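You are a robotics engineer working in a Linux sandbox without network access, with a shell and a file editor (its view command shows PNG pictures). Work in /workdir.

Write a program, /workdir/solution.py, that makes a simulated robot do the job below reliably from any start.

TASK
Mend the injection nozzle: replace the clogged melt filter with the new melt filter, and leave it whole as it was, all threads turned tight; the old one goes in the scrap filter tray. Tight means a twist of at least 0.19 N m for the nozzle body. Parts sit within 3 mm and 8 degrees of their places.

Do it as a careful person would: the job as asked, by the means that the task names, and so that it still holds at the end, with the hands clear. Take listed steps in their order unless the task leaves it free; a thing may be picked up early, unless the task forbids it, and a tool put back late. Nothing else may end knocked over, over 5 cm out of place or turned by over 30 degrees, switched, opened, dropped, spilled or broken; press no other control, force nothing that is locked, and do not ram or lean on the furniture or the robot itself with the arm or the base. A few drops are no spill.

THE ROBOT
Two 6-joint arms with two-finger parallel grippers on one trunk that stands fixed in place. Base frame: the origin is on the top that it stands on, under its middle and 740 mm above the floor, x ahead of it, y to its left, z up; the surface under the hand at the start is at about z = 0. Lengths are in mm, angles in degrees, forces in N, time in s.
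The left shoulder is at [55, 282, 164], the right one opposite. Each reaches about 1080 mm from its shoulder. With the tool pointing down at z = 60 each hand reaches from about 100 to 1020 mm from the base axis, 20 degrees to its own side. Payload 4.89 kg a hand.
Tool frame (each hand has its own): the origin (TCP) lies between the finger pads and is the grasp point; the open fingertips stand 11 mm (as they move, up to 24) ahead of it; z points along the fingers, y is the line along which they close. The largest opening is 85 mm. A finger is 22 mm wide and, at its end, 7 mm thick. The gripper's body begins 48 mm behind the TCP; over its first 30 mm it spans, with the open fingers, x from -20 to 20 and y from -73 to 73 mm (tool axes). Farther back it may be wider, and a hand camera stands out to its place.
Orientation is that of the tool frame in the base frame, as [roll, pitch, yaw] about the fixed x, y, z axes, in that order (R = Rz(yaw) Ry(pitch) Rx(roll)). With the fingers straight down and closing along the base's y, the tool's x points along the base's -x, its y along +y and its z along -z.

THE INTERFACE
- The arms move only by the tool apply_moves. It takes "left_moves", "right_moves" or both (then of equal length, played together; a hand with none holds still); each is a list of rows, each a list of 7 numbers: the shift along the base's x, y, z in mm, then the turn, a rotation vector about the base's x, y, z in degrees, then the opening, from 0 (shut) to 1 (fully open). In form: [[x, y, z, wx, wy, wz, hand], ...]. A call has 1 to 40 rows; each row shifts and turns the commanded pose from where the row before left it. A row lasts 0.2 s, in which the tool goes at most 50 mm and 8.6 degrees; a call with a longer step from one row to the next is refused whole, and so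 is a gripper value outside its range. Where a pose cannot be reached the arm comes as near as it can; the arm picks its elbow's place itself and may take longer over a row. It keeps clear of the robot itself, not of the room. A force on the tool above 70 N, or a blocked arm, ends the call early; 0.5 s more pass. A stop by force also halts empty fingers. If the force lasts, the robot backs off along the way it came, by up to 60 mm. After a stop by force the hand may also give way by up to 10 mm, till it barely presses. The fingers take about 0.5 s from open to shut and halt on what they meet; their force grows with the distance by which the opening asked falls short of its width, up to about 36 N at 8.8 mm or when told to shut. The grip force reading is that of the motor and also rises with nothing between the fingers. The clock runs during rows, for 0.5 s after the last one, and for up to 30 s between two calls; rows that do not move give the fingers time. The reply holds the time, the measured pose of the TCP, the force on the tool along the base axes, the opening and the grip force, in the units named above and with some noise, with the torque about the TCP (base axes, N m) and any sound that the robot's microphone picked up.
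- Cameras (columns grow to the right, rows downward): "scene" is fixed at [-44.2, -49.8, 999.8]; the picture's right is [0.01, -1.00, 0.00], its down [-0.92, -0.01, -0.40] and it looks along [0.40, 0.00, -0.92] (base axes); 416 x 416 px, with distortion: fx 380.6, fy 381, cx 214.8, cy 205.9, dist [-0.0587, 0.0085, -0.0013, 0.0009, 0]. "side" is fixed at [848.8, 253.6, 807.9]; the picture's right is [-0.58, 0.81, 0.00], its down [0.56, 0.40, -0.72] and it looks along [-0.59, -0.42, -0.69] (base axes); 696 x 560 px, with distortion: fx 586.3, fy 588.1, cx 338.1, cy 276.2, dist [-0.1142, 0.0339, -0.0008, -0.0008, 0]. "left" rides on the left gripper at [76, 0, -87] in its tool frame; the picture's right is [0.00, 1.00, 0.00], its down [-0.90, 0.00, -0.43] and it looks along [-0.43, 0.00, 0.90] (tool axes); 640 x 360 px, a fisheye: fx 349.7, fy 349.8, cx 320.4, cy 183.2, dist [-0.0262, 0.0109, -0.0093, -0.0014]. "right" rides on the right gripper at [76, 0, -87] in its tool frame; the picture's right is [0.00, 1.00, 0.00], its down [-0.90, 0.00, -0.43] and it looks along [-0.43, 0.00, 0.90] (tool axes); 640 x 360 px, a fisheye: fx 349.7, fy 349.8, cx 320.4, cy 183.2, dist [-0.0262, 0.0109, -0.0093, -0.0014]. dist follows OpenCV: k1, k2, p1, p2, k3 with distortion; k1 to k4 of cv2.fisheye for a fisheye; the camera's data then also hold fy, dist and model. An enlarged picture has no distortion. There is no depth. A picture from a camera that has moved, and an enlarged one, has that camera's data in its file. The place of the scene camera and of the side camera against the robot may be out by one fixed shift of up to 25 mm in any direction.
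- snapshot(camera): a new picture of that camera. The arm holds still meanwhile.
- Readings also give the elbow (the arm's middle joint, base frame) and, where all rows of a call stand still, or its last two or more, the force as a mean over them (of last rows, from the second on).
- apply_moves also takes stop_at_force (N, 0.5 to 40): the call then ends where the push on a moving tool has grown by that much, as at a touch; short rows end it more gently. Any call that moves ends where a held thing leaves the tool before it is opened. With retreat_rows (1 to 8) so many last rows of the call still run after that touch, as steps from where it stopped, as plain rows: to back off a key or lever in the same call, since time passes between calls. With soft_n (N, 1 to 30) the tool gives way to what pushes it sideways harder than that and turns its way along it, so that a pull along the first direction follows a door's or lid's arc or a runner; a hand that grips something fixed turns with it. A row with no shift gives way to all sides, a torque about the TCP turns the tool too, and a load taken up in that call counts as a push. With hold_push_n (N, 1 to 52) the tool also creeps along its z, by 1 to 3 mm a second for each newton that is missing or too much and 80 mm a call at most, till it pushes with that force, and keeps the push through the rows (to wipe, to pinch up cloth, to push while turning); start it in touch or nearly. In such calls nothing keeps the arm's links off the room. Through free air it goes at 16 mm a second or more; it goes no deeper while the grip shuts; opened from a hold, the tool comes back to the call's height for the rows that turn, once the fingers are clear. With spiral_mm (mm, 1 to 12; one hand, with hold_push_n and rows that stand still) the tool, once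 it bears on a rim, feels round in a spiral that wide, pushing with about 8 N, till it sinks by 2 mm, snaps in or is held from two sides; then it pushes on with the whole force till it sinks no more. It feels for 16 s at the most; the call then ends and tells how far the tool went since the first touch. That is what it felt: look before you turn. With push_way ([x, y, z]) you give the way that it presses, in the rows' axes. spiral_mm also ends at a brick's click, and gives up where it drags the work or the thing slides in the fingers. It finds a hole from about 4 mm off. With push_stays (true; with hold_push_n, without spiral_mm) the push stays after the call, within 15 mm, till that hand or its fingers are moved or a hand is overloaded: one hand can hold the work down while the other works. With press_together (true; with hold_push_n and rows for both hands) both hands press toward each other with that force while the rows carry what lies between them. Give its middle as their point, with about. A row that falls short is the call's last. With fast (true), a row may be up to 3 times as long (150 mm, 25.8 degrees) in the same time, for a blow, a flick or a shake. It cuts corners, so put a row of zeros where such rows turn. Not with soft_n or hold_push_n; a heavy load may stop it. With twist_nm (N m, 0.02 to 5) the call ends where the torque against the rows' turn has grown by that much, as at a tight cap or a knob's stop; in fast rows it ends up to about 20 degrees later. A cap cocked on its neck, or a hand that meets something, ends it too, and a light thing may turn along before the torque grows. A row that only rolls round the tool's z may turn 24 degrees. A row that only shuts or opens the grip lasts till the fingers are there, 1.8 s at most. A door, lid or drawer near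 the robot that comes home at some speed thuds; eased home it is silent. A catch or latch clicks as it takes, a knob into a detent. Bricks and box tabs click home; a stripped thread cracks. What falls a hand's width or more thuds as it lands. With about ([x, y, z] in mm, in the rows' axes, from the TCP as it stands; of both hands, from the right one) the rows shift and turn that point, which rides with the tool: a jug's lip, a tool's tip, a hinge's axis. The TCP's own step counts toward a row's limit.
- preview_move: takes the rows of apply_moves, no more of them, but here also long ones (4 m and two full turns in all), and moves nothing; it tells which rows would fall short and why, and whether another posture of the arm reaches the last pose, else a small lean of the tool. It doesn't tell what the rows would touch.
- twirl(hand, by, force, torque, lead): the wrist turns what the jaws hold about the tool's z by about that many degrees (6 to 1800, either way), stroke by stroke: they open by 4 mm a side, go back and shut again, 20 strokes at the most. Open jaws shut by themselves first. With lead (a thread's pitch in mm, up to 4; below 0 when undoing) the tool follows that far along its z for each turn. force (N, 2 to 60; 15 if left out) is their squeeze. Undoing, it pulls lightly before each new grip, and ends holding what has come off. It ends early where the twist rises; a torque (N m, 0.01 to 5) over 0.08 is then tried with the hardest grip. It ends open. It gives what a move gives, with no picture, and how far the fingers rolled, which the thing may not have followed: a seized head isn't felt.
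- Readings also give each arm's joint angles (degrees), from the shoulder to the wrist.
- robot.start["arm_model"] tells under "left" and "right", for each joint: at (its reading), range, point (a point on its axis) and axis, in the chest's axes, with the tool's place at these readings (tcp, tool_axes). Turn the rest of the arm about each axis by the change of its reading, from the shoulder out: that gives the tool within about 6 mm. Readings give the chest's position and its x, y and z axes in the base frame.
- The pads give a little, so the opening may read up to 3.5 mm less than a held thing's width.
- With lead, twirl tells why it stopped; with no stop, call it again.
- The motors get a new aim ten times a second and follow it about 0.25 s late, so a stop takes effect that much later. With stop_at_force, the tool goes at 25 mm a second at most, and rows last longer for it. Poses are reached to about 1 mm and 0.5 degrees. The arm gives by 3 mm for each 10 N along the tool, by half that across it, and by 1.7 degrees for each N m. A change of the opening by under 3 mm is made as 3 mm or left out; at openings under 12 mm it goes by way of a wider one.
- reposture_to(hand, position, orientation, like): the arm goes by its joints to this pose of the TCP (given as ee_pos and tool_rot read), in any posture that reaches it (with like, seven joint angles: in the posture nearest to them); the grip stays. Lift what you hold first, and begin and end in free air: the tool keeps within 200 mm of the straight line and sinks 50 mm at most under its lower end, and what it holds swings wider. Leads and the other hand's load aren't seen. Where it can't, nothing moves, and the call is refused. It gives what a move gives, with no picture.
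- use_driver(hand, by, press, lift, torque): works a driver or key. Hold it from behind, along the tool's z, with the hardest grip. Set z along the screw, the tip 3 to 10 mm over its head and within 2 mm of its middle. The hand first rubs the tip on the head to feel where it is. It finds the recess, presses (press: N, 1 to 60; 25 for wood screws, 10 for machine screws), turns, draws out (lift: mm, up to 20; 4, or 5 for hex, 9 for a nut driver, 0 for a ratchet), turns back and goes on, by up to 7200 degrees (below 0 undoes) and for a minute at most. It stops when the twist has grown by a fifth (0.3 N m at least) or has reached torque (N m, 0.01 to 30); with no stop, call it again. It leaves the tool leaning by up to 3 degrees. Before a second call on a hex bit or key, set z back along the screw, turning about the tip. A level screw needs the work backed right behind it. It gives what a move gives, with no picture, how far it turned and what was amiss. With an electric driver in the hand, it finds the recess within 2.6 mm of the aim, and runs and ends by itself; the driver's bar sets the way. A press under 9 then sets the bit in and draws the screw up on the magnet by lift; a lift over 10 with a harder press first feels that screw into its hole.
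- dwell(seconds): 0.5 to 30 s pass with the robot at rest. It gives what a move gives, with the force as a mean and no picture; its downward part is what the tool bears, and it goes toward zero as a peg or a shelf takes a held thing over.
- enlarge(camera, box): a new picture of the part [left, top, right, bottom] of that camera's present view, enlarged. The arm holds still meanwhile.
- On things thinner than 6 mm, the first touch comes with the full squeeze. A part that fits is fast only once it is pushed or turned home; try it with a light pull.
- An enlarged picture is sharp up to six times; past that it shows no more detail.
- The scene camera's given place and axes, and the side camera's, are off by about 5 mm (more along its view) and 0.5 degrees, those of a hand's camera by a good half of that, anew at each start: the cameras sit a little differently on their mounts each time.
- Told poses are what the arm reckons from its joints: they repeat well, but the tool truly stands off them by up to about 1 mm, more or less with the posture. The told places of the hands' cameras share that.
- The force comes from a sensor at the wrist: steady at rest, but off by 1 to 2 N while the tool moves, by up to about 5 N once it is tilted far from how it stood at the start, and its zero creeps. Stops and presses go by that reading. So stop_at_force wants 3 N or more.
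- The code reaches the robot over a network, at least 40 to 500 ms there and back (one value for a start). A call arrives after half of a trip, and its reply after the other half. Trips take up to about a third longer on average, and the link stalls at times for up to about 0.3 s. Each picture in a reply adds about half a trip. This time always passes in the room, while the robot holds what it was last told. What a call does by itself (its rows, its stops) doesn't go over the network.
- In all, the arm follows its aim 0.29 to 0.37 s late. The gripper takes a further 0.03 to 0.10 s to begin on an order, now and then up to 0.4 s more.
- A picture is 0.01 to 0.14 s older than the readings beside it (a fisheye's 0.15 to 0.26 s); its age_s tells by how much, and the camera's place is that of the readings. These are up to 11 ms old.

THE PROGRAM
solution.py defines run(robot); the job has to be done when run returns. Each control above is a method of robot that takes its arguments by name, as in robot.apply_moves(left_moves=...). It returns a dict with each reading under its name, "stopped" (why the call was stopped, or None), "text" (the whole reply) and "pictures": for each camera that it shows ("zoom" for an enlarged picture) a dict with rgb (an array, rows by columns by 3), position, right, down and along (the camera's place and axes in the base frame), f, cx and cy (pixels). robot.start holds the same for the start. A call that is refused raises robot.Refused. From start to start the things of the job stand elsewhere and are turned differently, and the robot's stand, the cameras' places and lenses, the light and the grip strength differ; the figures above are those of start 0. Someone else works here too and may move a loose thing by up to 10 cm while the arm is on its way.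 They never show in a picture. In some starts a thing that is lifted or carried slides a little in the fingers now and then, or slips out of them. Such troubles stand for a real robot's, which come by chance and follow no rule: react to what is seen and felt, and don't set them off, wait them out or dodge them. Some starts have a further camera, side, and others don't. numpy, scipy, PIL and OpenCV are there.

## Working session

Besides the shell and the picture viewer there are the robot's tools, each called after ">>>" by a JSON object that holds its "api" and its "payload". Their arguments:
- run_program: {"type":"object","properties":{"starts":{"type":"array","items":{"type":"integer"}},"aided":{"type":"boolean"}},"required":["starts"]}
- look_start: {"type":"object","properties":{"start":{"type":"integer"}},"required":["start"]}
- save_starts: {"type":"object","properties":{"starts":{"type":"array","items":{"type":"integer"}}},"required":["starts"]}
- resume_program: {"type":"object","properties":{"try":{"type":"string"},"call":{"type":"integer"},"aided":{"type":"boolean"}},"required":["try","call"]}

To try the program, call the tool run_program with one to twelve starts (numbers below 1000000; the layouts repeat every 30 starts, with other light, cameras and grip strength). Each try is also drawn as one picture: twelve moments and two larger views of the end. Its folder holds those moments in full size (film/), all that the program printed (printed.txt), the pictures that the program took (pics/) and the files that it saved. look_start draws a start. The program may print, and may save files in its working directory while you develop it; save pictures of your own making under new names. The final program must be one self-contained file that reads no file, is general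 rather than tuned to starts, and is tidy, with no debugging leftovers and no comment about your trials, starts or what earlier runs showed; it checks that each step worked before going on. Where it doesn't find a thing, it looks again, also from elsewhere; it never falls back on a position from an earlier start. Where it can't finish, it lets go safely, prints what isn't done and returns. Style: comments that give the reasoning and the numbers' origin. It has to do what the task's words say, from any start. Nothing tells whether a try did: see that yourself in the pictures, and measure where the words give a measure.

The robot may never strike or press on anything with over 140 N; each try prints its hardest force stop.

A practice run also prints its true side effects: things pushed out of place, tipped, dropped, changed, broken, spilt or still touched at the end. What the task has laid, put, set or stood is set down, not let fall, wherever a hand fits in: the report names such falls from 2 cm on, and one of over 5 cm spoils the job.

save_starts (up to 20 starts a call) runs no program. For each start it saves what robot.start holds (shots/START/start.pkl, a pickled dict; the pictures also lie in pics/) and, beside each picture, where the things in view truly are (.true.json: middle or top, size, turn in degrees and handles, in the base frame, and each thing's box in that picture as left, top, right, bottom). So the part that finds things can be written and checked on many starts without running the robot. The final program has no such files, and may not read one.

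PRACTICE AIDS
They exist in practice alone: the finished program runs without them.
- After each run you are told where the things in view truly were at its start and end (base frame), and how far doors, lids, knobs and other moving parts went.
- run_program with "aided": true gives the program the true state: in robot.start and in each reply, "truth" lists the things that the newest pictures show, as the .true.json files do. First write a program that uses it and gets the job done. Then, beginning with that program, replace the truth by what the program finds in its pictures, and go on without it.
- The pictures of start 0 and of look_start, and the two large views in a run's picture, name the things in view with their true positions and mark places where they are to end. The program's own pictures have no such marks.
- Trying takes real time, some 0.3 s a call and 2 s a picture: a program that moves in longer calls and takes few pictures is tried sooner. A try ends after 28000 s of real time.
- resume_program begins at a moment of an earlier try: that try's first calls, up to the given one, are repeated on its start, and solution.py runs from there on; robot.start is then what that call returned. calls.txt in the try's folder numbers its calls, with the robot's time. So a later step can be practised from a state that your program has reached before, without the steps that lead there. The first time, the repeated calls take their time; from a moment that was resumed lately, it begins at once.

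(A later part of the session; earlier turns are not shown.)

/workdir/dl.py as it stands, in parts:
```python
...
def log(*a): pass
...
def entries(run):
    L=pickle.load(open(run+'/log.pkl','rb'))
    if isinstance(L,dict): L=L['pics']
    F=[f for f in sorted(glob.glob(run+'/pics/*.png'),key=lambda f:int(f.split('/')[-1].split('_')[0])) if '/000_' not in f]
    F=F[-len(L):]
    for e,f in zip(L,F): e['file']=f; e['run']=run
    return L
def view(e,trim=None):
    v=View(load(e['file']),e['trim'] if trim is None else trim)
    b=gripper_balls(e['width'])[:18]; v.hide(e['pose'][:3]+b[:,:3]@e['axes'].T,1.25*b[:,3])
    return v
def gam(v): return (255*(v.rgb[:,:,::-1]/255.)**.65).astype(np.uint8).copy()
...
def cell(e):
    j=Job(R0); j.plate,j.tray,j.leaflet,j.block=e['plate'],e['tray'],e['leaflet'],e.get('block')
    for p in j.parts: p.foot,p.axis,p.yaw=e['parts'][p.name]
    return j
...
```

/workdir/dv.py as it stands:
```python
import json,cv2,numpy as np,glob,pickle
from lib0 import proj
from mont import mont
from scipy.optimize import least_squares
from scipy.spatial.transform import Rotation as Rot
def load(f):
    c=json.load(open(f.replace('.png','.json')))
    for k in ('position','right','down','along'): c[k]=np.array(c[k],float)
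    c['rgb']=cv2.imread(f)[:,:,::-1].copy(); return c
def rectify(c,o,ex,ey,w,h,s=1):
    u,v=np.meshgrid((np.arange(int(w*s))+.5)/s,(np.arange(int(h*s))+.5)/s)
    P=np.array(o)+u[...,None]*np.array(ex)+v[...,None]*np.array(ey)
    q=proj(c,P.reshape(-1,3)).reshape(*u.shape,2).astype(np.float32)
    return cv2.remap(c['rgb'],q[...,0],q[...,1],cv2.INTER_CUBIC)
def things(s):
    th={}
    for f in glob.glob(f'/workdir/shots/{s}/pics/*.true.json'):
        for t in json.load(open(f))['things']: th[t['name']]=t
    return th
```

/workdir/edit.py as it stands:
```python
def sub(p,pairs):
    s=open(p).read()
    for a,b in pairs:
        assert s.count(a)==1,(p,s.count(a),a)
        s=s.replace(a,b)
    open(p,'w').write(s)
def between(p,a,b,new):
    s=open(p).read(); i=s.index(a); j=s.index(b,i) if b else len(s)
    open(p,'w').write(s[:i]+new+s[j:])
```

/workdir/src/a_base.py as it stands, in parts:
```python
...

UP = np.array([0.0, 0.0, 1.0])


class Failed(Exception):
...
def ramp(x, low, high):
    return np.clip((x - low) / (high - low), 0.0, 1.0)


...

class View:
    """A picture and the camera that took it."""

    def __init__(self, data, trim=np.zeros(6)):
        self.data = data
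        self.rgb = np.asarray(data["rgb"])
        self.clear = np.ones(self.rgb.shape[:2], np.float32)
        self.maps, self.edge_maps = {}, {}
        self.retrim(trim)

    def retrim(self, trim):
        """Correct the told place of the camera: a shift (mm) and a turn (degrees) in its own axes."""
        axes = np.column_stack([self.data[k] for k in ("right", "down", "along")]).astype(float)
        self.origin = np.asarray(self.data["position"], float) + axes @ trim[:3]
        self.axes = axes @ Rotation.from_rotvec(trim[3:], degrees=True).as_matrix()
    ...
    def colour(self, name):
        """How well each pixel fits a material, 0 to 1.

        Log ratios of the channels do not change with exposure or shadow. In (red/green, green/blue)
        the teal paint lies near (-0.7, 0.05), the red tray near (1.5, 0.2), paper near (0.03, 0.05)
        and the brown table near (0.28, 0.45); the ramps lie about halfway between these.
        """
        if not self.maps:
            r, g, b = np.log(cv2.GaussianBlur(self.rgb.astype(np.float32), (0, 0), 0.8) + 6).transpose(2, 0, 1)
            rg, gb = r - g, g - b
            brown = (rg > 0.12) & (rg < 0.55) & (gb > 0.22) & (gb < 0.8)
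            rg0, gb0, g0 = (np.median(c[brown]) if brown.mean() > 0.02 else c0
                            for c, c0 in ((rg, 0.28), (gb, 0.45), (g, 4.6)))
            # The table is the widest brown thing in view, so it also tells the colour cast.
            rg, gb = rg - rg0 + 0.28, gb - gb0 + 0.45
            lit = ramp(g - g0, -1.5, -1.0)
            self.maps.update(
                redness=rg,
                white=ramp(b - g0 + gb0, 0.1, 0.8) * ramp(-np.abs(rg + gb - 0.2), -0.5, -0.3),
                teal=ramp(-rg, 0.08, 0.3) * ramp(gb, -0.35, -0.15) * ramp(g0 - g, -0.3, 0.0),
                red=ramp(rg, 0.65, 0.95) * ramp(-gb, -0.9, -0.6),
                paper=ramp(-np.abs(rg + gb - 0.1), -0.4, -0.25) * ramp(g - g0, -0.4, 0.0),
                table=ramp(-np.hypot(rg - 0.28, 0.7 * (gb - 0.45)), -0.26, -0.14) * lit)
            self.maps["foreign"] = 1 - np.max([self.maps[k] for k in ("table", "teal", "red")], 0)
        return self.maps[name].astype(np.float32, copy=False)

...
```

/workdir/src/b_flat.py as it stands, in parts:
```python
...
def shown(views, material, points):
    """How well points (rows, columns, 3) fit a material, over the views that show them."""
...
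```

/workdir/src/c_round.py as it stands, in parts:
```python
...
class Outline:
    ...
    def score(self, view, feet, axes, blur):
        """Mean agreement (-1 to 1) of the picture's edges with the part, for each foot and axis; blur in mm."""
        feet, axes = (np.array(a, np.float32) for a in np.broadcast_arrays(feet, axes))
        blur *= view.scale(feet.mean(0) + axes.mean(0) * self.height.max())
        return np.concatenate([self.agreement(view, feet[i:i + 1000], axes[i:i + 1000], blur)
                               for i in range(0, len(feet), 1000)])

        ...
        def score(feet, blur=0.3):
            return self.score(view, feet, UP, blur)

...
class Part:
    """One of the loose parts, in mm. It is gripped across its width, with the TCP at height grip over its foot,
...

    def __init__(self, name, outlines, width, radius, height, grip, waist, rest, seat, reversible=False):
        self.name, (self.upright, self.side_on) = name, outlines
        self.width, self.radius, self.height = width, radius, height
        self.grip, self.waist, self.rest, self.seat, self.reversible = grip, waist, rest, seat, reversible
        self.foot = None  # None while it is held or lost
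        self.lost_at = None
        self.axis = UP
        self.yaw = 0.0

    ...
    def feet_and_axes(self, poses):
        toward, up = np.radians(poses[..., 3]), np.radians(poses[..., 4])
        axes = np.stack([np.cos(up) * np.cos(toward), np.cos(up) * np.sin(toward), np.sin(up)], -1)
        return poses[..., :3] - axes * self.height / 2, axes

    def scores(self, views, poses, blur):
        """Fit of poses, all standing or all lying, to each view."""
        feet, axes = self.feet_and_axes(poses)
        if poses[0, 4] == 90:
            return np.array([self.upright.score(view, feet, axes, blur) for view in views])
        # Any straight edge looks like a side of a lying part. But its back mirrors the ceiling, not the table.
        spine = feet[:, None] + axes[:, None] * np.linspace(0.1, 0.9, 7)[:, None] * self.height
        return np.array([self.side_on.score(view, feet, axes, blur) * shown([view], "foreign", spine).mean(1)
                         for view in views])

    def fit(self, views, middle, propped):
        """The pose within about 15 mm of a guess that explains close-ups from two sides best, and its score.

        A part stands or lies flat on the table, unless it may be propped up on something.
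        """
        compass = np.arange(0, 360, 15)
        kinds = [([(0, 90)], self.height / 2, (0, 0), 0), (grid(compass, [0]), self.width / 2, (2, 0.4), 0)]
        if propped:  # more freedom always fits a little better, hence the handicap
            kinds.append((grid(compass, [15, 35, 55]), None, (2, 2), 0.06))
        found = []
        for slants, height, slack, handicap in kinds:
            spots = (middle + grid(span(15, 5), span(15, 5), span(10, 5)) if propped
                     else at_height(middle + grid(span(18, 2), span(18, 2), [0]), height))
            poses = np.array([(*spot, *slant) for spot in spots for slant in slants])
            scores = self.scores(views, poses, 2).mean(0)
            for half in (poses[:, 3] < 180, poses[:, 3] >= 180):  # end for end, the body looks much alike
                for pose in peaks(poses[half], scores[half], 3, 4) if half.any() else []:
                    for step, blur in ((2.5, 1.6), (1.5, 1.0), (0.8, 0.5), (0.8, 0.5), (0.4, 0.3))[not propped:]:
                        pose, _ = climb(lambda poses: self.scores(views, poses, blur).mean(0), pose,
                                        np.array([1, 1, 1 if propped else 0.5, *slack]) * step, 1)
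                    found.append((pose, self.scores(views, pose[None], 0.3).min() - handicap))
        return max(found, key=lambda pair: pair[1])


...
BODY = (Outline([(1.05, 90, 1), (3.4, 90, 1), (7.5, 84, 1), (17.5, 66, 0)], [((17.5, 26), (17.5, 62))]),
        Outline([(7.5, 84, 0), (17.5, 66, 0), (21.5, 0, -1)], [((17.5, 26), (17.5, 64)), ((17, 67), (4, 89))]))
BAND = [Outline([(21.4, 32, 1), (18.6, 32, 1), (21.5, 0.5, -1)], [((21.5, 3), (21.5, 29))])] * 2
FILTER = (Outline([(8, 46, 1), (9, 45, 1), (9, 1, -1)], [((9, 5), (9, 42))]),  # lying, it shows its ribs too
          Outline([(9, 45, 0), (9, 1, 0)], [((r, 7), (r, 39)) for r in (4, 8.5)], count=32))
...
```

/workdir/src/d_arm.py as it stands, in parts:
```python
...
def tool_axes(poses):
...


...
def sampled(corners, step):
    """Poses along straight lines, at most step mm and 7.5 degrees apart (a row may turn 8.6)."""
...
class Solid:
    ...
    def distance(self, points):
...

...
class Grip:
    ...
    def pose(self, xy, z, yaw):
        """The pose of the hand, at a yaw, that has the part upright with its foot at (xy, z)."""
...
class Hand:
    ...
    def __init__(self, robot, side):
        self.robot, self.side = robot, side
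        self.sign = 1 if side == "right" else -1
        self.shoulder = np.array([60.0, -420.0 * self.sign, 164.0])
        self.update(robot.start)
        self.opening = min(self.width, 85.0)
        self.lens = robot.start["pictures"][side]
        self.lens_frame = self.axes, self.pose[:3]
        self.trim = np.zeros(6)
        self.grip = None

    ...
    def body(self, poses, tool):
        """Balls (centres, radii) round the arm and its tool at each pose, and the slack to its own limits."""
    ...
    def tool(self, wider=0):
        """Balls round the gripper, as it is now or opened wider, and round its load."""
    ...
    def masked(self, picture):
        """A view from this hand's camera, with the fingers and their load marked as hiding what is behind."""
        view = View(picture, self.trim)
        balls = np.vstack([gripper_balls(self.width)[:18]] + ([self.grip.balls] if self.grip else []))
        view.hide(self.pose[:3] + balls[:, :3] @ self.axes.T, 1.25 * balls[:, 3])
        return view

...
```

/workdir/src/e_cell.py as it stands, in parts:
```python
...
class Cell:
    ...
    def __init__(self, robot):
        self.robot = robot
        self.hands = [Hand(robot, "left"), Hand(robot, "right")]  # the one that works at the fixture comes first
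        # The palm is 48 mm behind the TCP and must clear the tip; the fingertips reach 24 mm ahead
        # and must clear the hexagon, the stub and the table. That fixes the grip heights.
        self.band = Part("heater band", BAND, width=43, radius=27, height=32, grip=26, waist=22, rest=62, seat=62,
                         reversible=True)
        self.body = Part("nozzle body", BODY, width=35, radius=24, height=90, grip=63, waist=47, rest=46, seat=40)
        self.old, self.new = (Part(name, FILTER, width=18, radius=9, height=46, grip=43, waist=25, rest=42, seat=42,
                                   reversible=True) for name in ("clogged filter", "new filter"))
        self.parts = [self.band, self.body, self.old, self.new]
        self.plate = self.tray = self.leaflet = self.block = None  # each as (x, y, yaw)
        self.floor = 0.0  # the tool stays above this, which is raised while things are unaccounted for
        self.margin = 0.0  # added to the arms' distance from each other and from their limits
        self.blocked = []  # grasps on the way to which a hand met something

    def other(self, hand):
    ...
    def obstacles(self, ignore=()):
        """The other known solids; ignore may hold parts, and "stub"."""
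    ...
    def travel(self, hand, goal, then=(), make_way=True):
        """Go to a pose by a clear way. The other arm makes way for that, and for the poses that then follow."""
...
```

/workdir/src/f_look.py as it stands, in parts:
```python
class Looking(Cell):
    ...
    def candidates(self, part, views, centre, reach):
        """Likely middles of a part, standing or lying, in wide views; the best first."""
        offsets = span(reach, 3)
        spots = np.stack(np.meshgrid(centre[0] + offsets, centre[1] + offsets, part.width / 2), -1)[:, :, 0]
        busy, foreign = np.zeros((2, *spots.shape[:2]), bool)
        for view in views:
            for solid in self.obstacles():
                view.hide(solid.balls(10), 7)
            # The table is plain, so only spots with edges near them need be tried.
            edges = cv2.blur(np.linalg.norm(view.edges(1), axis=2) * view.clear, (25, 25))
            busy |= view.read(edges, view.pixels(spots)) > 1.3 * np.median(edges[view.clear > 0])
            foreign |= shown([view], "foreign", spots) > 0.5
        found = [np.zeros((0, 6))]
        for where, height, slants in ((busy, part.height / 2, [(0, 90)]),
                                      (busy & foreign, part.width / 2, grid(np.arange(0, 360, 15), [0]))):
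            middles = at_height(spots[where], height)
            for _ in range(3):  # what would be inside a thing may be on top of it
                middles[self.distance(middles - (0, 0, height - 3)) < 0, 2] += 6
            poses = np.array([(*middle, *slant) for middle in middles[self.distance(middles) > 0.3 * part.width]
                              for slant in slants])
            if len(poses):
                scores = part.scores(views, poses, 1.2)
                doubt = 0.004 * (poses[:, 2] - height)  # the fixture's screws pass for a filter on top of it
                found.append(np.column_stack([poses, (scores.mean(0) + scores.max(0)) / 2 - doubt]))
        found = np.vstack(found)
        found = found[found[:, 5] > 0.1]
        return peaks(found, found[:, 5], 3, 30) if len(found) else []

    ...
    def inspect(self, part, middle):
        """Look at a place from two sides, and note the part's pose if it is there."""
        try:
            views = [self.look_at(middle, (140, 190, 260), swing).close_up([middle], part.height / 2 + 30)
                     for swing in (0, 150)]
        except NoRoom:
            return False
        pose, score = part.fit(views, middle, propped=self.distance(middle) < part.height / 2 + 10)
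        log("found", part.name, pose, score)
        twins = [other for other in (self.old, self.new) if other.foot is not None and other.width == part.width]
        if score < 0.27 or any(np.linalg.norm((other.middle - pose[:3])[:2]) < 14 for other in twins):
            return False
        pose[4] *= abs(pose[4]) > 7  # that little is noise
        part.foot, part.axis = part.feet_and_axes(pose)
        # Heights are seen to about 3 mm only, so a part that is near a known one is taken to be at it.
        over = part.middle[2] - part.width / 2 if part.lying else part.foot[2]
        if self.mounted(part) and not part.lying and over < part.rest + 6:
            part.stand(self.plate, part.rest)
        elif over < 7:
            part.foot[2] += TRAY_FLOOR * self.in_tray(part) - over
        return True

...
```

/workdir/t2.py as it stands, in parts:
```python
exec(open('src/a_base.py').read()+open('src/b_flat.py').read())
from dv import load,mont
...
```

View /tmp/m.png

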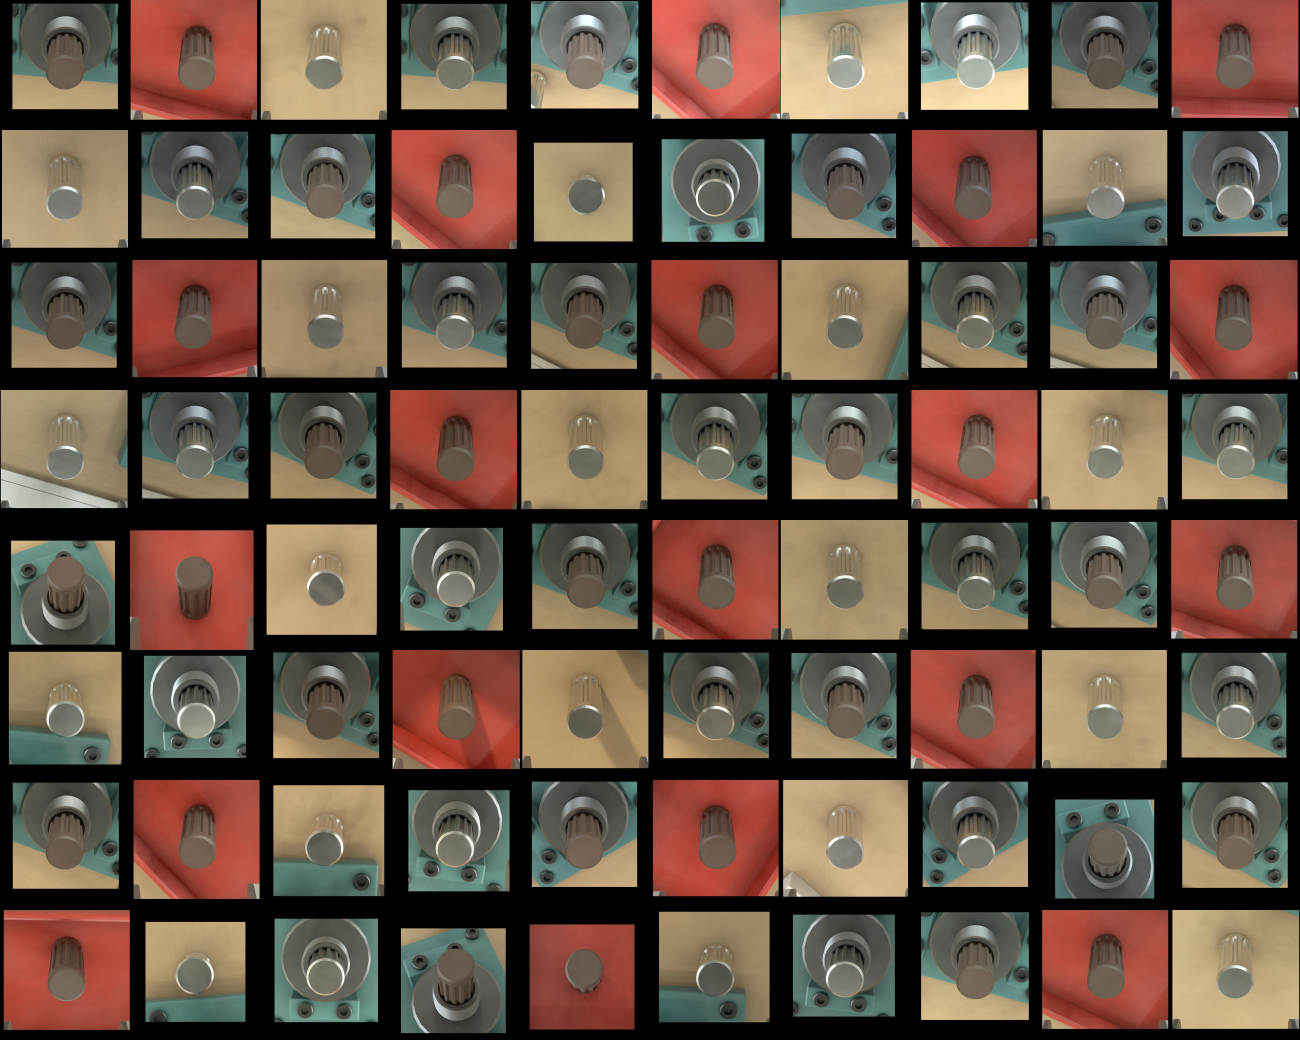

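```bash
cd /workdir && cat > v3.py <<'EOF'
from dl import *
L=entries('runs/029_start125')
e=[e for e in L if e['n']==242][0]
j=cell(e); j.floor=100
h=j.hands[0]; h.pose=e['pose'].copy(); h.axes=e['axes']; h.width=e['width']; h.opening=min(e['width'],85)
o=j.hands[1]; o.pose=np.array([530,-286,440,0,0.]); o.axes=tool_axes(o.pose)
print(h.pose,h.width)
goal=np.array([921.8,2.8,154.6,130.8,20])
class Stop(Exception): pass
def cf(corners):
    global WAY; WAY=corners; raise Stop
h.can_follow=cf
import dl
dl.log=lambda *a: print(a)
try: j.travel(h,goal)
except Stop: pass
print(np.array(WAY))
path=sampled([h.pose,*WAY],40)[1:]
c,r,s=h.body(path,h.tool())
leaf=j.obstacles()[5:7]
d=np.min([x.distance(c) for x in leaf],0)-r
for i,p in enumerate(path): print(i+1,p,'slack %.0f'%s[i],'leaflet %.0f ball %d'%(d[i].min(),d[i].argmin()),'of',len(r), 'all %.0f'%(j.distance(c[i])-r).min())
S=pickle.load(open('runs/029_start125/states.pkl','rb'))
for n in (244,246): print(n,[(x[0]['side'],x[0]['pose'],x[0]['force'],x[0]['torque']) for x in S[n]['hands']][0])
EOF
python3 v3.py; grep "#24[46] STOP" runs/029_start125/log.txt
```

```text
[ 583.5  -58.   196.3 -180.     9.8] 55.7
('travel', 'left', array([921.8,   2.8, 154.6, 130.8,  20. ]), 'room', np.float64(-0.19382233726410902), 'need', np.float64(11.0), 'tries', 339, 'wait', np.int64(0), 'start', np.float64(12.0))
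[[ 583.5   -58.    360.   -180.      9.8 ]
 [ 644.     -0.67  297.23  -82.44   24.25]
 [ 798.82   59.69  166.66   16.84    5.05]
 [ 921.8     2.8   154.6   130.8    20.  ]
 [ 921.8     2.8   154.6   130.8    20.  ]]
1 [ 583.5   -58.    229.04 -180.      9.8 ] slack 25 leaflet 26 ball 61 of 72 all 26
2 [ 583.5   -58.    261.78 -180.      9.8 ] slack 25 leaflet 27 ball 57 of 72 all 27
3 [ 583.5   -58.    294.52 -180.      9.8 ] slack 25 leaflet 31 ball 55 of 72 all 31
4 [ 583.5   -58.    327.26 -180.      9.8 ] slack 25 leaflet 55 ball 55 of 72 all 55
5 [ 583.5  -58.   360.  -180.     9.8] slack 25 leaflet 84 ball 55 of 72 all 84
6 [ 587.82  -53.91  355.52 -173.03   10.83] slack 32 leaflet 79 ball 55 of 72 all 79
7 [ 592.14  -49.81  351.03 -166.06   11.86] slack 39 leaflet 74 ball 55 of 72 all 74
8 [ 596.47  -45.72  346.55 -159.09   12.9 ] slack 46 leaflet 68 ball 54 of 72 all 68
9 [ 600.79  -41.62  342.07 -152.13   13.93] slack 53 leaflet 61 ball 54 of 72 all 61
10 [ 605.11  -37.53  337.58 -145.16   14.96] slack 60 leaflet 54 ball 54 of 72 all 54
11 [ 609.43  -33.43  333.1  -138.19   15.99] slack 67 leaflet 47 ball 48 of 72 all 47
12 [ 613.75  -29.34  328.62 -131.22   17.03] slack 74 leaflet 41 ball 48 of 72 all 41
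13 [ 618.07  -25.24  324.13 -124.25   18.06] slack 82 leaflet 36 ball 48 of 72 all 36
14 [ 622.4   -21.15  319.65 -117.28   19.09] slack 82 leaflet 34 ball 48 of 72 all 34
15 [ 626.72  -17.05  315.17 -110.31   20.12] slack 73 leaflet 33 ball 48 of 72 all 33
16 [ 631.04  -12.96  310.68 -103.34   21.15] slack 64 leaflet 31 ball 49 of 72 all 31
17 [635.36  -8.86 306.2  -96.38  22.19] slack 53 leaflet 26 ball 49 of 72 all 26
18 [639.68  -4.77 301.72 -89.41  23.22] slack 43 leaflet 20 ball 49 of 72 all 20
19 [644.    -0.67 297.23 -82.44  24.25] slack 32 leaflet 13 ball 49 of 72 all 13
20 [655.06   3.64 287.91 -75.35  22.88] slack 27 leaflet 0 ball 49 of 72 all 0
21 [666.12   7.95 278.58 -68.26  21.51] slack 23 leaflet 2 ball 49 of 72 all 2
22 [677.18  12.26 269.25 -61.16  20.14] slack 20 leaflet 8 ball 49 of 72 all 8
23 [688.24  16.57 259.93 -54.07  18.76] slack 19 leaflet 14 ball 55 of 72 all 14
24 [699.3   20.88 250.6  -46.98  17.39] slack 20 leaflet 20 ball 55 of 72 all 20
25 [710.35  25.2  241.27 -39.89  16.02] slack 21 leaflet 26 ball 55 of 72 all 26
26 [721.41  29.51 231.95 -32.8   14.65] slack 23 leaflet 33 ball 55 of 72 all 33
27 [732.47  33.82 222.62 -25.71  13.28] slack 26 leaflet 40 ball 55 of 72 all 40
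28 [743.53  38.13 213.29 -18.61  11.91] slack 29 leaflet 47 ball 55 of 72 all 47
29 [754.59  42.44 203.97 -11.52  10.53] slack 33 leaflet 55 ball 55 of 72 all 55
30 [765.65  46.75 194.64  -4.43   9.16] slack 37 leaflet 64 ball 55 of 72 all 64
31 [776.7   51.06 185.31   2.66   7.79] slack 40 leaflet 71 ball 69 of 72 all 71
32 [787.76  55.38 175.99   9.75   6.42] slack 43 leaflet 72 ball 69 of 72 all 72
33 [798.82  59.69 166.66  16.84   5.05] slack 46 leaflet 74 ball 69 of 72 all 74
34 [806.51  56.13 165.9   23.97   5.98] slack 37 leaflet 81 ball 69 of 72 all 81
35 [814.19  52.58 165.15  31.09   6.92] slack 29 leaflet 78 ball 35 of 72 all 78
36 [821.88  49.02 164.4   38.21   7.85] slack 23 leaflet 65 ball 35 of 72 all 65
37 [829.56  45.47 163.64  45.33   8.78] slack 18 leaflet 54 ball 35 of 72 all 54
38 [837.25  41.91 162.89  52.46   9.72] slack 14 leaflet 43 ball 35 of 72 all 43
39 [844.94  38.35 162.14  59.58  10.65] slack 11 leaflet 35 ball 35 of 72 all 35
40 [852.62  34.8  161.38  66.7   11.59] slack 9 leaflet 28 ball 35 of 72 all 28
41 [860.31  31.24 160.63  73.82  12.52] slack 8 leaflet 23 ball 35 of 72 all 23
42 [868.    27.69 159.88  80.94  13.46] slack 8 leaflet 21 ball 35 of 72 all 21
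43 [875.68  24.13 159.12  88.07  14.39] slack 9 leaflet 20 ball 35 of 72 all 20
44 [883.37  20.58 158.37  95.19  15.33] slack 11 leaflet 20 ball 35 of 72 all 20
45 [891.05  17.02 157.61 102.31  16.26] slack 12 leaflet 21 ball 35 of 72 all 21
46 [898.74  13.47 156.86 109.43  17.2 ] slack 14 leaflet 21 ball 35 of 72 all 21
47 [906.43   9.91 156.11 116.56  18.13] slack 15 leaflet 20 ball 35 of 72 all 20
48 [914.11   6.36 155.35 123.68  19.07] slack 16 leaflet 19 ball 35 of 72 all 19
49 [921.8   2.8 154.6 130.8  20. ] slack 16 leaflet 16 ball 35 of 72 all 16
244 ('left', array([748.8 ,  31.3 , 240.9 , -16.7 ,   6.61]), array([-1.3, -1.5,  2.7]), array([-0.07, -0.09, -0.02]))
246 ('left', array([ 839.6 ,   77.8 ,  256.6 , -121.18,    3.5 ]), array([ 2.6, -2.6,  4. ]), array([0.08, 0.73, 0.34]))
   #244 STOP stopped in row 31 (left hand): the force on the tool passed its limit at 90 N (the readings are from after the stop); the commande
   #246 STOP stopped in row 17 (left hand): the force on the tool passed its limit at 125 N (the readings are from after the stop); the command
```

```bash
cd /workdir && cat > v4.py <<'EOF'
from dl import *
out={}
for run in sorted(glob.glob('runs/029_*')+glob.glob('runs/027_*')+glob.glob('runs/025_*')):
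    fs=[f for f in sorted(glob.glob(run+'/pics/*.png')) if 'zoom' not in f][:6]
    for f in fs:
        im=cv2.imread(f)[:,:,::-1]
        r,g,b=np.log(cv2.GaussianBlur(im.astype(np.float32),(0,0),0.8)+6).transpose(2,0,1); rg,gb=r-g,g-b
        old=(rg>0.12)&(rg<0.55)&(gb>0.22)&(gb<0.8); new=(rg>0.08)&(rg<0.55)&(gb>rg+0.08)&(gb>0.22)&(gb<0.8)
        k=f.split('/')[-1][:-4]; k=k if k.startswith('000') else 'hand'
        if old.mean()>0.01: out.setdefault(k,[]).append([old.mean(),*[np.median(c[old]) for c in (rg,gb,g)],np.median((gb-rg)[old]),new.mean()/old.mean(),*[np.median(c[new])-np.median(c[old]) for c in (rg,gb,g)]])
for k,v in out.items():
    print(k,len(v)); print(np.percentile(v,[0,5,50,95,100],axis=0))
EOF
python3 v4.py
```

```text
000_left 36
[[ 0.17  0.15  0.32  4.53  0.12  0.97 -0.   -0.01 -0.01]
 [ 0.18  0.17  0.33  4.59  0.14  0.98 -0.   -0.   -0.  ]
 [ 0.39  0.21  0.42  4.73  0.2   1.02 -0.   -0.    0.  ]
 [ 0.6   0.25  0.46  5.    0.24  1.14  0.    0.    0.01]
 [ 0.64  0.26  0.47  5.1   0.25  1.24  0.    0.    0.02]]
000_right 36
[[ 0.2   0.14  0.32  4.38  0.12  0.94 -0.01 -0.02 -0.02]
 [ 0.25  0.15  0.33  4.51  0.15  1.   -0.   -0.01 -0.01]
 [ 0.42  0.21  0.43  4.74  0.2   1.03 -0.   -0.   -0.  ]
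 [ 0.57  0.28  0.48  4.98  0.25  1.2  -0.    0.    0.01]
 [ 0.65  0.28  0.51  4.99  0.27  1.27  0.    0.    0.03]]
000_scene 36
[[ 0.18  0.16  0.33  4.44  0.15  0.99 -0.   -0.   -0.01]
 [ 0.26  0.16  0.35  4.51  0.15  1.   -0.   -0.   -0.  ]
 [ 0.39  0.22  0.42  4.69  0.2   1.02 -0.   -0.    0.  ]
 [ 0.54  0.28  0.48  4.81  0.24  1.08 -0.    0.    0.01]
 [ 0.55  0.3   0.48  4.87  0.24  1.08 -0.    0.    0.01]]
000_side 36
[[ 0.15  0.14  0.32  4.48  0.13  0.98 -0.01 -0.01 -0.01]
 [ 0.18  0.15  0.34  4.51  0.15  1.   -0.   -0.01 -0.  ]
 [ 0.32  0.21  0.41  4.71  0.2   1.04 -0.   -0.   -0.  ]
 [ 0.49  0.26  0.47  4.92  0.23  1.19 -0.    0.    0.  ]
 [ 0.52  0.28  0.47  4.96  0.25  1.29  0.    0.    0.04]]
hand 72
[[ 0.31  0.15  0.32  4.43  0.12  0.95 -0.   -0.   -0.  ]
 [ 0.39  0.16  0.33  4.61  0.14  0.99 -0.   -0.   -0.  ]
 [ 0.52  0.21  0.41  4.74  0.2   1.01 -0.   -0.   -0.  ]
 [ 0.72  0.26  0.47  5.    0.24  1.04  0.    0.    0.  ]
 [ 0.79  0.26  0.47  5.13  0.25  1.06  0.    0.    0.02]]
```

```bash
cd /workdir && python3 - <<'EOF'
from edit import sub, between
sub('src/a_base.py',[
('''class View:
    """A picture and the camera that took it."""

    def __init__(self, data, trim=np.zeros(6)):
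        self.data = data
''','''class View:
    """A picture and the camera that took it. The views of one camera share how the table last looked in it."""

    def __init__(self, data, trim=np.zeros(6), table=None):
        self.data = data
        self.table = list(TABLE_COLOUR) if table is None else table
'''),
('''UP = np.array([0.0, 0.0, 1.0])
''','''UP = np.array([0.0, 0.0, 1.0])
TABLE_COLOUR = (0.22, 0.42, 4.7)  # logarithms of red/green, green/blue and green, in an average picture
'''),
('''        the teal paint lies near (-0.7, 0.05), the red tray near (1.5, 0.2), paper near (0.03, 0.05)
        and the brown table near (0.28, 0.45); the ramps lie about halfway between these.
''','''        the teal paint lies near (-0.7, 0.05), the red tray near (1.5, 0.2), paper near (0.03, 0.05),
        steel near (0.06, 0.17) and the burnt crust of the clogged filter near (0.25, 0.25), once the
        brown table is put at (0.28, 0.45). The ramps lie about halfway between these.
'''),
('''            brown = (rg > 0.12) & (rg < 0.55) & (gb > 0.22) & (gb < 0.8)
            rg0, gb0, g0 = (np.median(c[brown]) if brown.mean() > 0.02 else c0
                            for c, c0 in ((rg, 0.28), (gb, 0.45), (g, 4.6)))
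            # The table is the widest brown thing in view, so it also tells the colour cast.
''','''            brown = (rg > 0.08) & (rg < 0.55) & (gb > np.maximum(rg + 0.08, 0.22)) & (gb < 0.8)
            if brown.mean() > 0.12:  # only the table is that wide, so it tells the colour cast and the exposure
                self.table[:] = [np.median(channel[brown]) for channel in (rg, gb, g)]
            rg0, gb0, g0 = self.table
'''),
('''                table=ramp(''','''                burnt=ramp(-np.abs(rg - 0.28), -0.16, -0.09) * ramp(rg - gb, -0.12, -0.06) * ramp(g0 - g, 0.15, 0.4),
                table=ramp('''),
])
sub('src/d_arm.py',[
('''        self.trim = np.zeros(6)
''','''        self.trim, self.table = np.zeros(6), list(TABLE_COLOUR)
'''),
('view = View(picture, self.trim)','view = View(picture, self.trim, self.table)'),
])
EOF
cat > v5.py <<'EOF'
from dl import *
def show(v):
    a=gam(v); b=(v.colour('burnt')*255).astype(np.uint8); return np.hstack([a,cv2.cvtColor(b,cv2.COLOR_GRAY2BGR)])
ims=[]
L=entries('runs/029_start125')
for n in (94,184): ims.append(show(view([e for e in L if e['n']==n][0])))
for r in ('029_start124','029_start126'):
    ims.append(show(view([e for e in entries('runs/'+r) if e['name']=='snapshot'][3])))
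cv2.imwrite('/tmp/m.png',np.vstack(ims))
EOF
python3 v5.py
```

```text
(no output)
```

View /tmp/m.png

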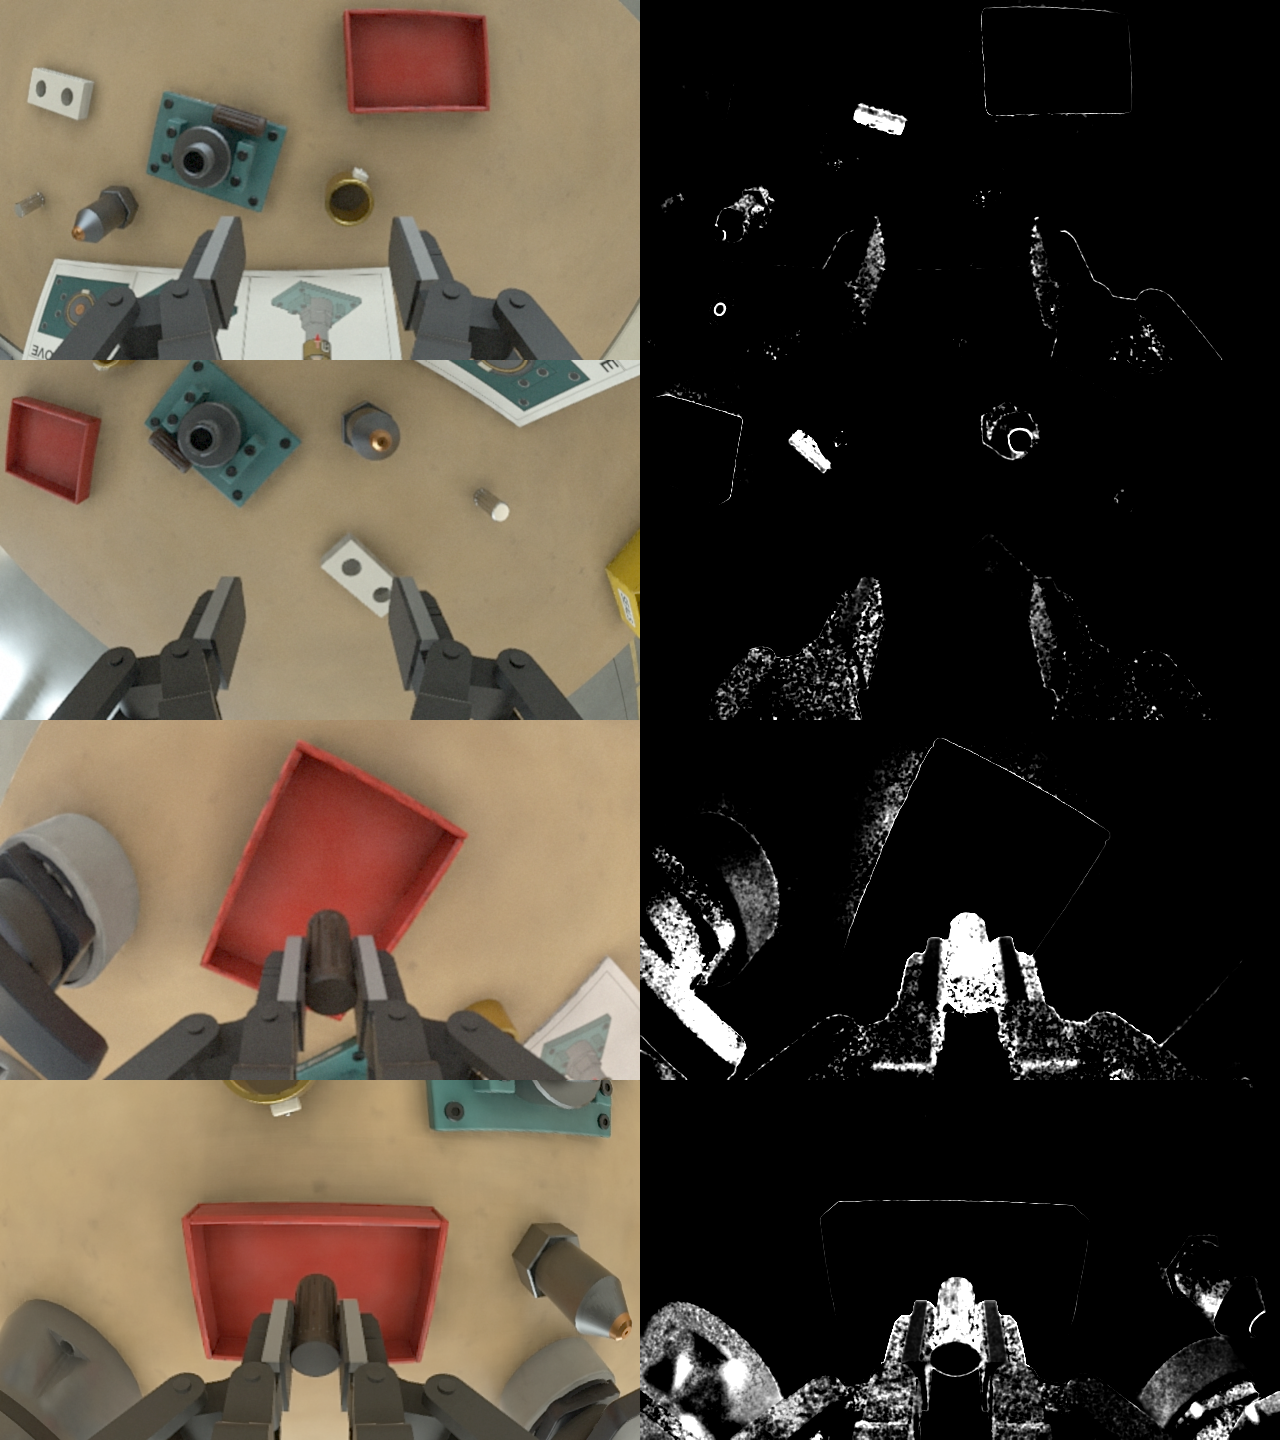

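```bash
cd /workdir && python3 - <<'EOF'
from edit import sub, between
between('src/c_round.py','    def scores(self, views, poses, blur):','    def fit(self, views','''    def shows(self, view, material, poses):
        """How much of the part's length has a material's colour, for each pose."""
        feet, axes = self.feet_and_axes(poses)
        spine = feet[:, None] + axes[:, None] * np.linspace(0.1, 0.9, 7)[:, None] * self.height
        return shown([view], material, spine).mean(1)

    def scores(self, views, poses, blur):
        """Fit of poses, all standing or all lying, to each view."""
        standing = poses[0, 4] == 90
        outline = self.upright if standing else self.side_on
        scores = np.array([outline.score(view, *self.feet_and_axes(poses), blur) for view in views])
        # Any straight edge looks like a side of a lying part, but its back has a colour of its own.
        # The sides of standing metal only mirror the table.
        if self.material == "burnt" or not standing:
            scores *= ramp(np.array([self.shows(view, self.material, poses) for view in views]), 0.1, 0.8)
        return scores

''')
sub('src/c_round.py',[
('''    def __init__(self, name, outlines, width, radius, height, grip, waist, rest, seat, reversible=False):
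        self.name, (self.upright, self.side_on) = name, outlines
''','''    def __init__(self, name, outlines, material, width, radius, height, grip, waist, rest, seat, reversible=False):
        self.name, (self.upright, self.side_on), self.material = name, outlines, material
'''),
])
between('src/e_cell.py','        self.band = Part(','        self.parts = [','''        self.band = Part("heater band", BAND, "foreign", width=43, radius=27, height=32, grip=26, waist=22,
                         rest=62, seat=62, reversible=True)
        self.body = Part("nozzle body", BODY, "foreign", width=35, radius=24, height=90, grip=63, waist=47,
                         rest=46, seat=40)
        self.old, self.new = (Part(name, FILTER, material, width=18, radius=9, height=46, grip=43, waist=25,
                                   rest=42, seat=42, reversible=True)
                              for name, material in (("clogged filter", "burnt"), ("new filter", "foreign")))
''')
sub('src/f_look.py',[
('''        busy, foreign = np.zeros((2, *spots.shape[:2]), bool)
''','''        busy, coloured = np.zeros((2, *spots.shape[:2]), bool)
'''),
('''            foreign |= shown([view], "foreign", spots) > 0.5
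''','''            coloured |= shown([view], part.material, spots) > 0.5
        busy &= np.linalg.norm(spots[..., :2] - self.plate[:2], axis=2) < 450  # beyond that stand other people's bins
'''),
('(busy & foreign, part.width / 2','(busy & coloured, part.width / 2'),
('''        twins = [other for other in (self.old, self.new) if other.foot is not None and other.width == part.width]
        if score < 0.27 or any(np.linalg.norm((other.middle - pose[:3])[:2]) < 14 for other in twins):
            return False
''','''        burnt = np.mean([part.shows(view, "burnt", pose[None]) for view in views])
        log("burnt", burnt)
        if score < 0.27 or part is self.new and burnt > 0.45:  # the two filters differ in nothing else
            return False
'''),
])
EOF
cat > v6.py <<'EOF'
from dl import *
import time
L=entries('runs/029_start125'); E={e['n']:e for e in L}
for n in (94,119,140,163,184,207,230):
    e=E[n]; j=cell(e); t=time.time()
    print(n,[c for c in j.candidates(j.old,[view(e)],np.array([870,160,0.]),200)],round(time.time()-t,1))
for a,b,m in ((178,181,(902,158,23)),(178,181,(888,170,21)),(113,116,(893,160,23)),(332,335,(764,425,23))):
    j=cell(E[a]); vs=[view(E[a]),view(E[b])]
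    for part in (j.old,j.new):
        p,s=part.fit(vs,np.array(m,float),j.distance(np.array(m,float))<33); print(a,part.name,p,round(s,2),[part.shows(v,'burnt',p[None]) for v in vs])
# the new filter in all recent surveys
for run in sorted(glob.glob('runs/029_*')+glob.glob('runs/027_*')):
    I=[e for e in entries(run) if 'inspect' in e['by']][:2]; j=cell(I[0]); vs=[view(e) for e in I]
    m=I[0]['pose'][:3]+I[0]['axes'][:,2]*(I[0]['pose'][2]-23)/-I[0]['axes'][2,2]
    p,s=j.new.fit(vs,m,False); print(run[-8:],p,round(s,2),np.array([j.new.shows(v,'burnt',p[None])[0] for v in vs]), 'as old %.2f'%j.old.fit(vs,m,False)[1])
EOF
python3 v6.py
```

```text
94 [array([888.  , 172.  ,  21.  ,  90.  ,   0.  ,   0.23])] 0.2
119 [array([888.  , 166.  ,  21.  ,  90.  ,   0.  ,   0.25])] 0.2
140 [] 0.2
163 [array([891.  , 166.  ,  21.  ,  90.  ,   0.  ,   0.35])] 0.2
184 [array([900.  , 166.  ,   9.  ,  75.  ,   0.  ,   0.21])] 0.2
207 [] 0.1
230 [] 0.1
178 clogged filter [888.5 170.5  21.   89.8  -2. ] 0.43 [array([1.], dtype=float32), array([1.], dtype=float32)]
178 new filter [888.5  170.9   18.3  270.    -0.18] 0.3 [array([1.], dtype=float32), array([1.], dtype=float32)]
178 clogged filter [888.5  170.6   21.   270.2    3.16] 0.41 [array([1.], dtype=float32), array([1.], dtype=float32)]
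178 new filter [885.  178.2  31.4 284.8  62.8] 0.3 [array([0.97], dtype=float32), array([1.], dtype=float32)]
113 clogged filter [887.6 170.7  20.5  90.    0.4] 0.43 [array([0.93], dtype=float32), array([1.], dtype=float32)]
113 new filter [881.6  170.7   31.85  88.6   -4.16] 0.25 [array([1.], dtype=float32), array([0.86], dtype=float32)]
332 clogged filter [746. 407.  23.   0.  90.] -0.0 [array([0.], dtype=float32), array([0.], dtype=float32)]
332 new filter [764.5  427.4   21.45   0.    90.  ] 0.34 [array([0.], dtype=float32), array([0.03], dtype=float32)]
_start22 [245.07 -36.48  22.2    0.    90.  ] 0.49 [0.   0.02] as old -0.00
_start23 [ 311.76 -108.88   21.9     0.     90.  ] 0.47 [0. 0.] as old 0.00
_start24 [ 335.96 -109.37   21.9     0.     90.  ] 0.39 [0. 0.] as old 0.00
_start25 [ 222.95 -379.94   23.5     0.     90.  ] 0.52 [0. 0.] as old 0.01
_start26 [ 290.93 -127.05   22.5     0.     90.  ] 0.48 [0.03 0.06] as old 0.03
_start27 [ 149.08 -123.2    21.9     0.     90.  ] 0.46 [0. 0.] as old -0.00
_start28 [ 261.61 -188.62   22.7     0.     90.  ] 0.46 [0. 0.] as old -0.00
_start29 [ 279.68 -237.91   22.65    0.     90.  ] 0.46 [0.   0.01] as old 0.00
_start32 [147.4  -33.57  21.7    0.    90.  ] 0.46 [0. 0.] as old -0.00
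_start38 [ 323.37 -201.71   21.9     0.     90.  ] 0.47 [0. 0.] as old 0.00
_start43 [949.27 191.88  20.25   0.    90.  ] 0.59 [0. 0.] as old 0.00
_start44 [  92.51 -153.56   22.95    0.     90.  ] 0.46 [0. 0.] as old -0.00
start120 [313.72  41.24  22.45   0.    90.  ] 0.57 [0. 0.] as old 0.00
start121 [ 375.56 -147.6    22.3     0.     90.  ] 0.47 [0.   0.04] as old 0.01
start122 [147.87 -32.77  22.3    0.    90.  ] 0.43 [0. 0.] as old -0.00
start123 [ 237.8  -120.96   21.45    0.     90.  ] 0.49 [0.03 0.  ] as old 0.00
start124 [218.85 -97.41  23.6    0.    90.  ] 0.43 [0.   0.03] as old -0.00
start125 [719.19 412.78  22.65   0.    90.  ] 0.45 [0.07 0.  ] as old -0.00
start126 [257.96 -18.84  22.7    0.    90.  ] 0.51 [0.   0.04] as old 0.02
start127 [826.39 110.16  22.45   0.    90.  ] 0.54 [0. 0.] as old -0.00
start128 [ 323.94 -201.92   21.85    0.     90.  ] 0.47 [0. 0.] as old -0.00
start129 [259.23 -88.42  21.9    0.    90.  ] 0.49 [0.1 0. ] as old 0.00
start130 [ 177.39 -169.09   23.45    0.     90.  ] 0.47 [0.05 0.05] as old 0.00
start131 [930.96 169.49  22.5    0.    90.  ] 0.57 [0. 0.] as old 0.00
```

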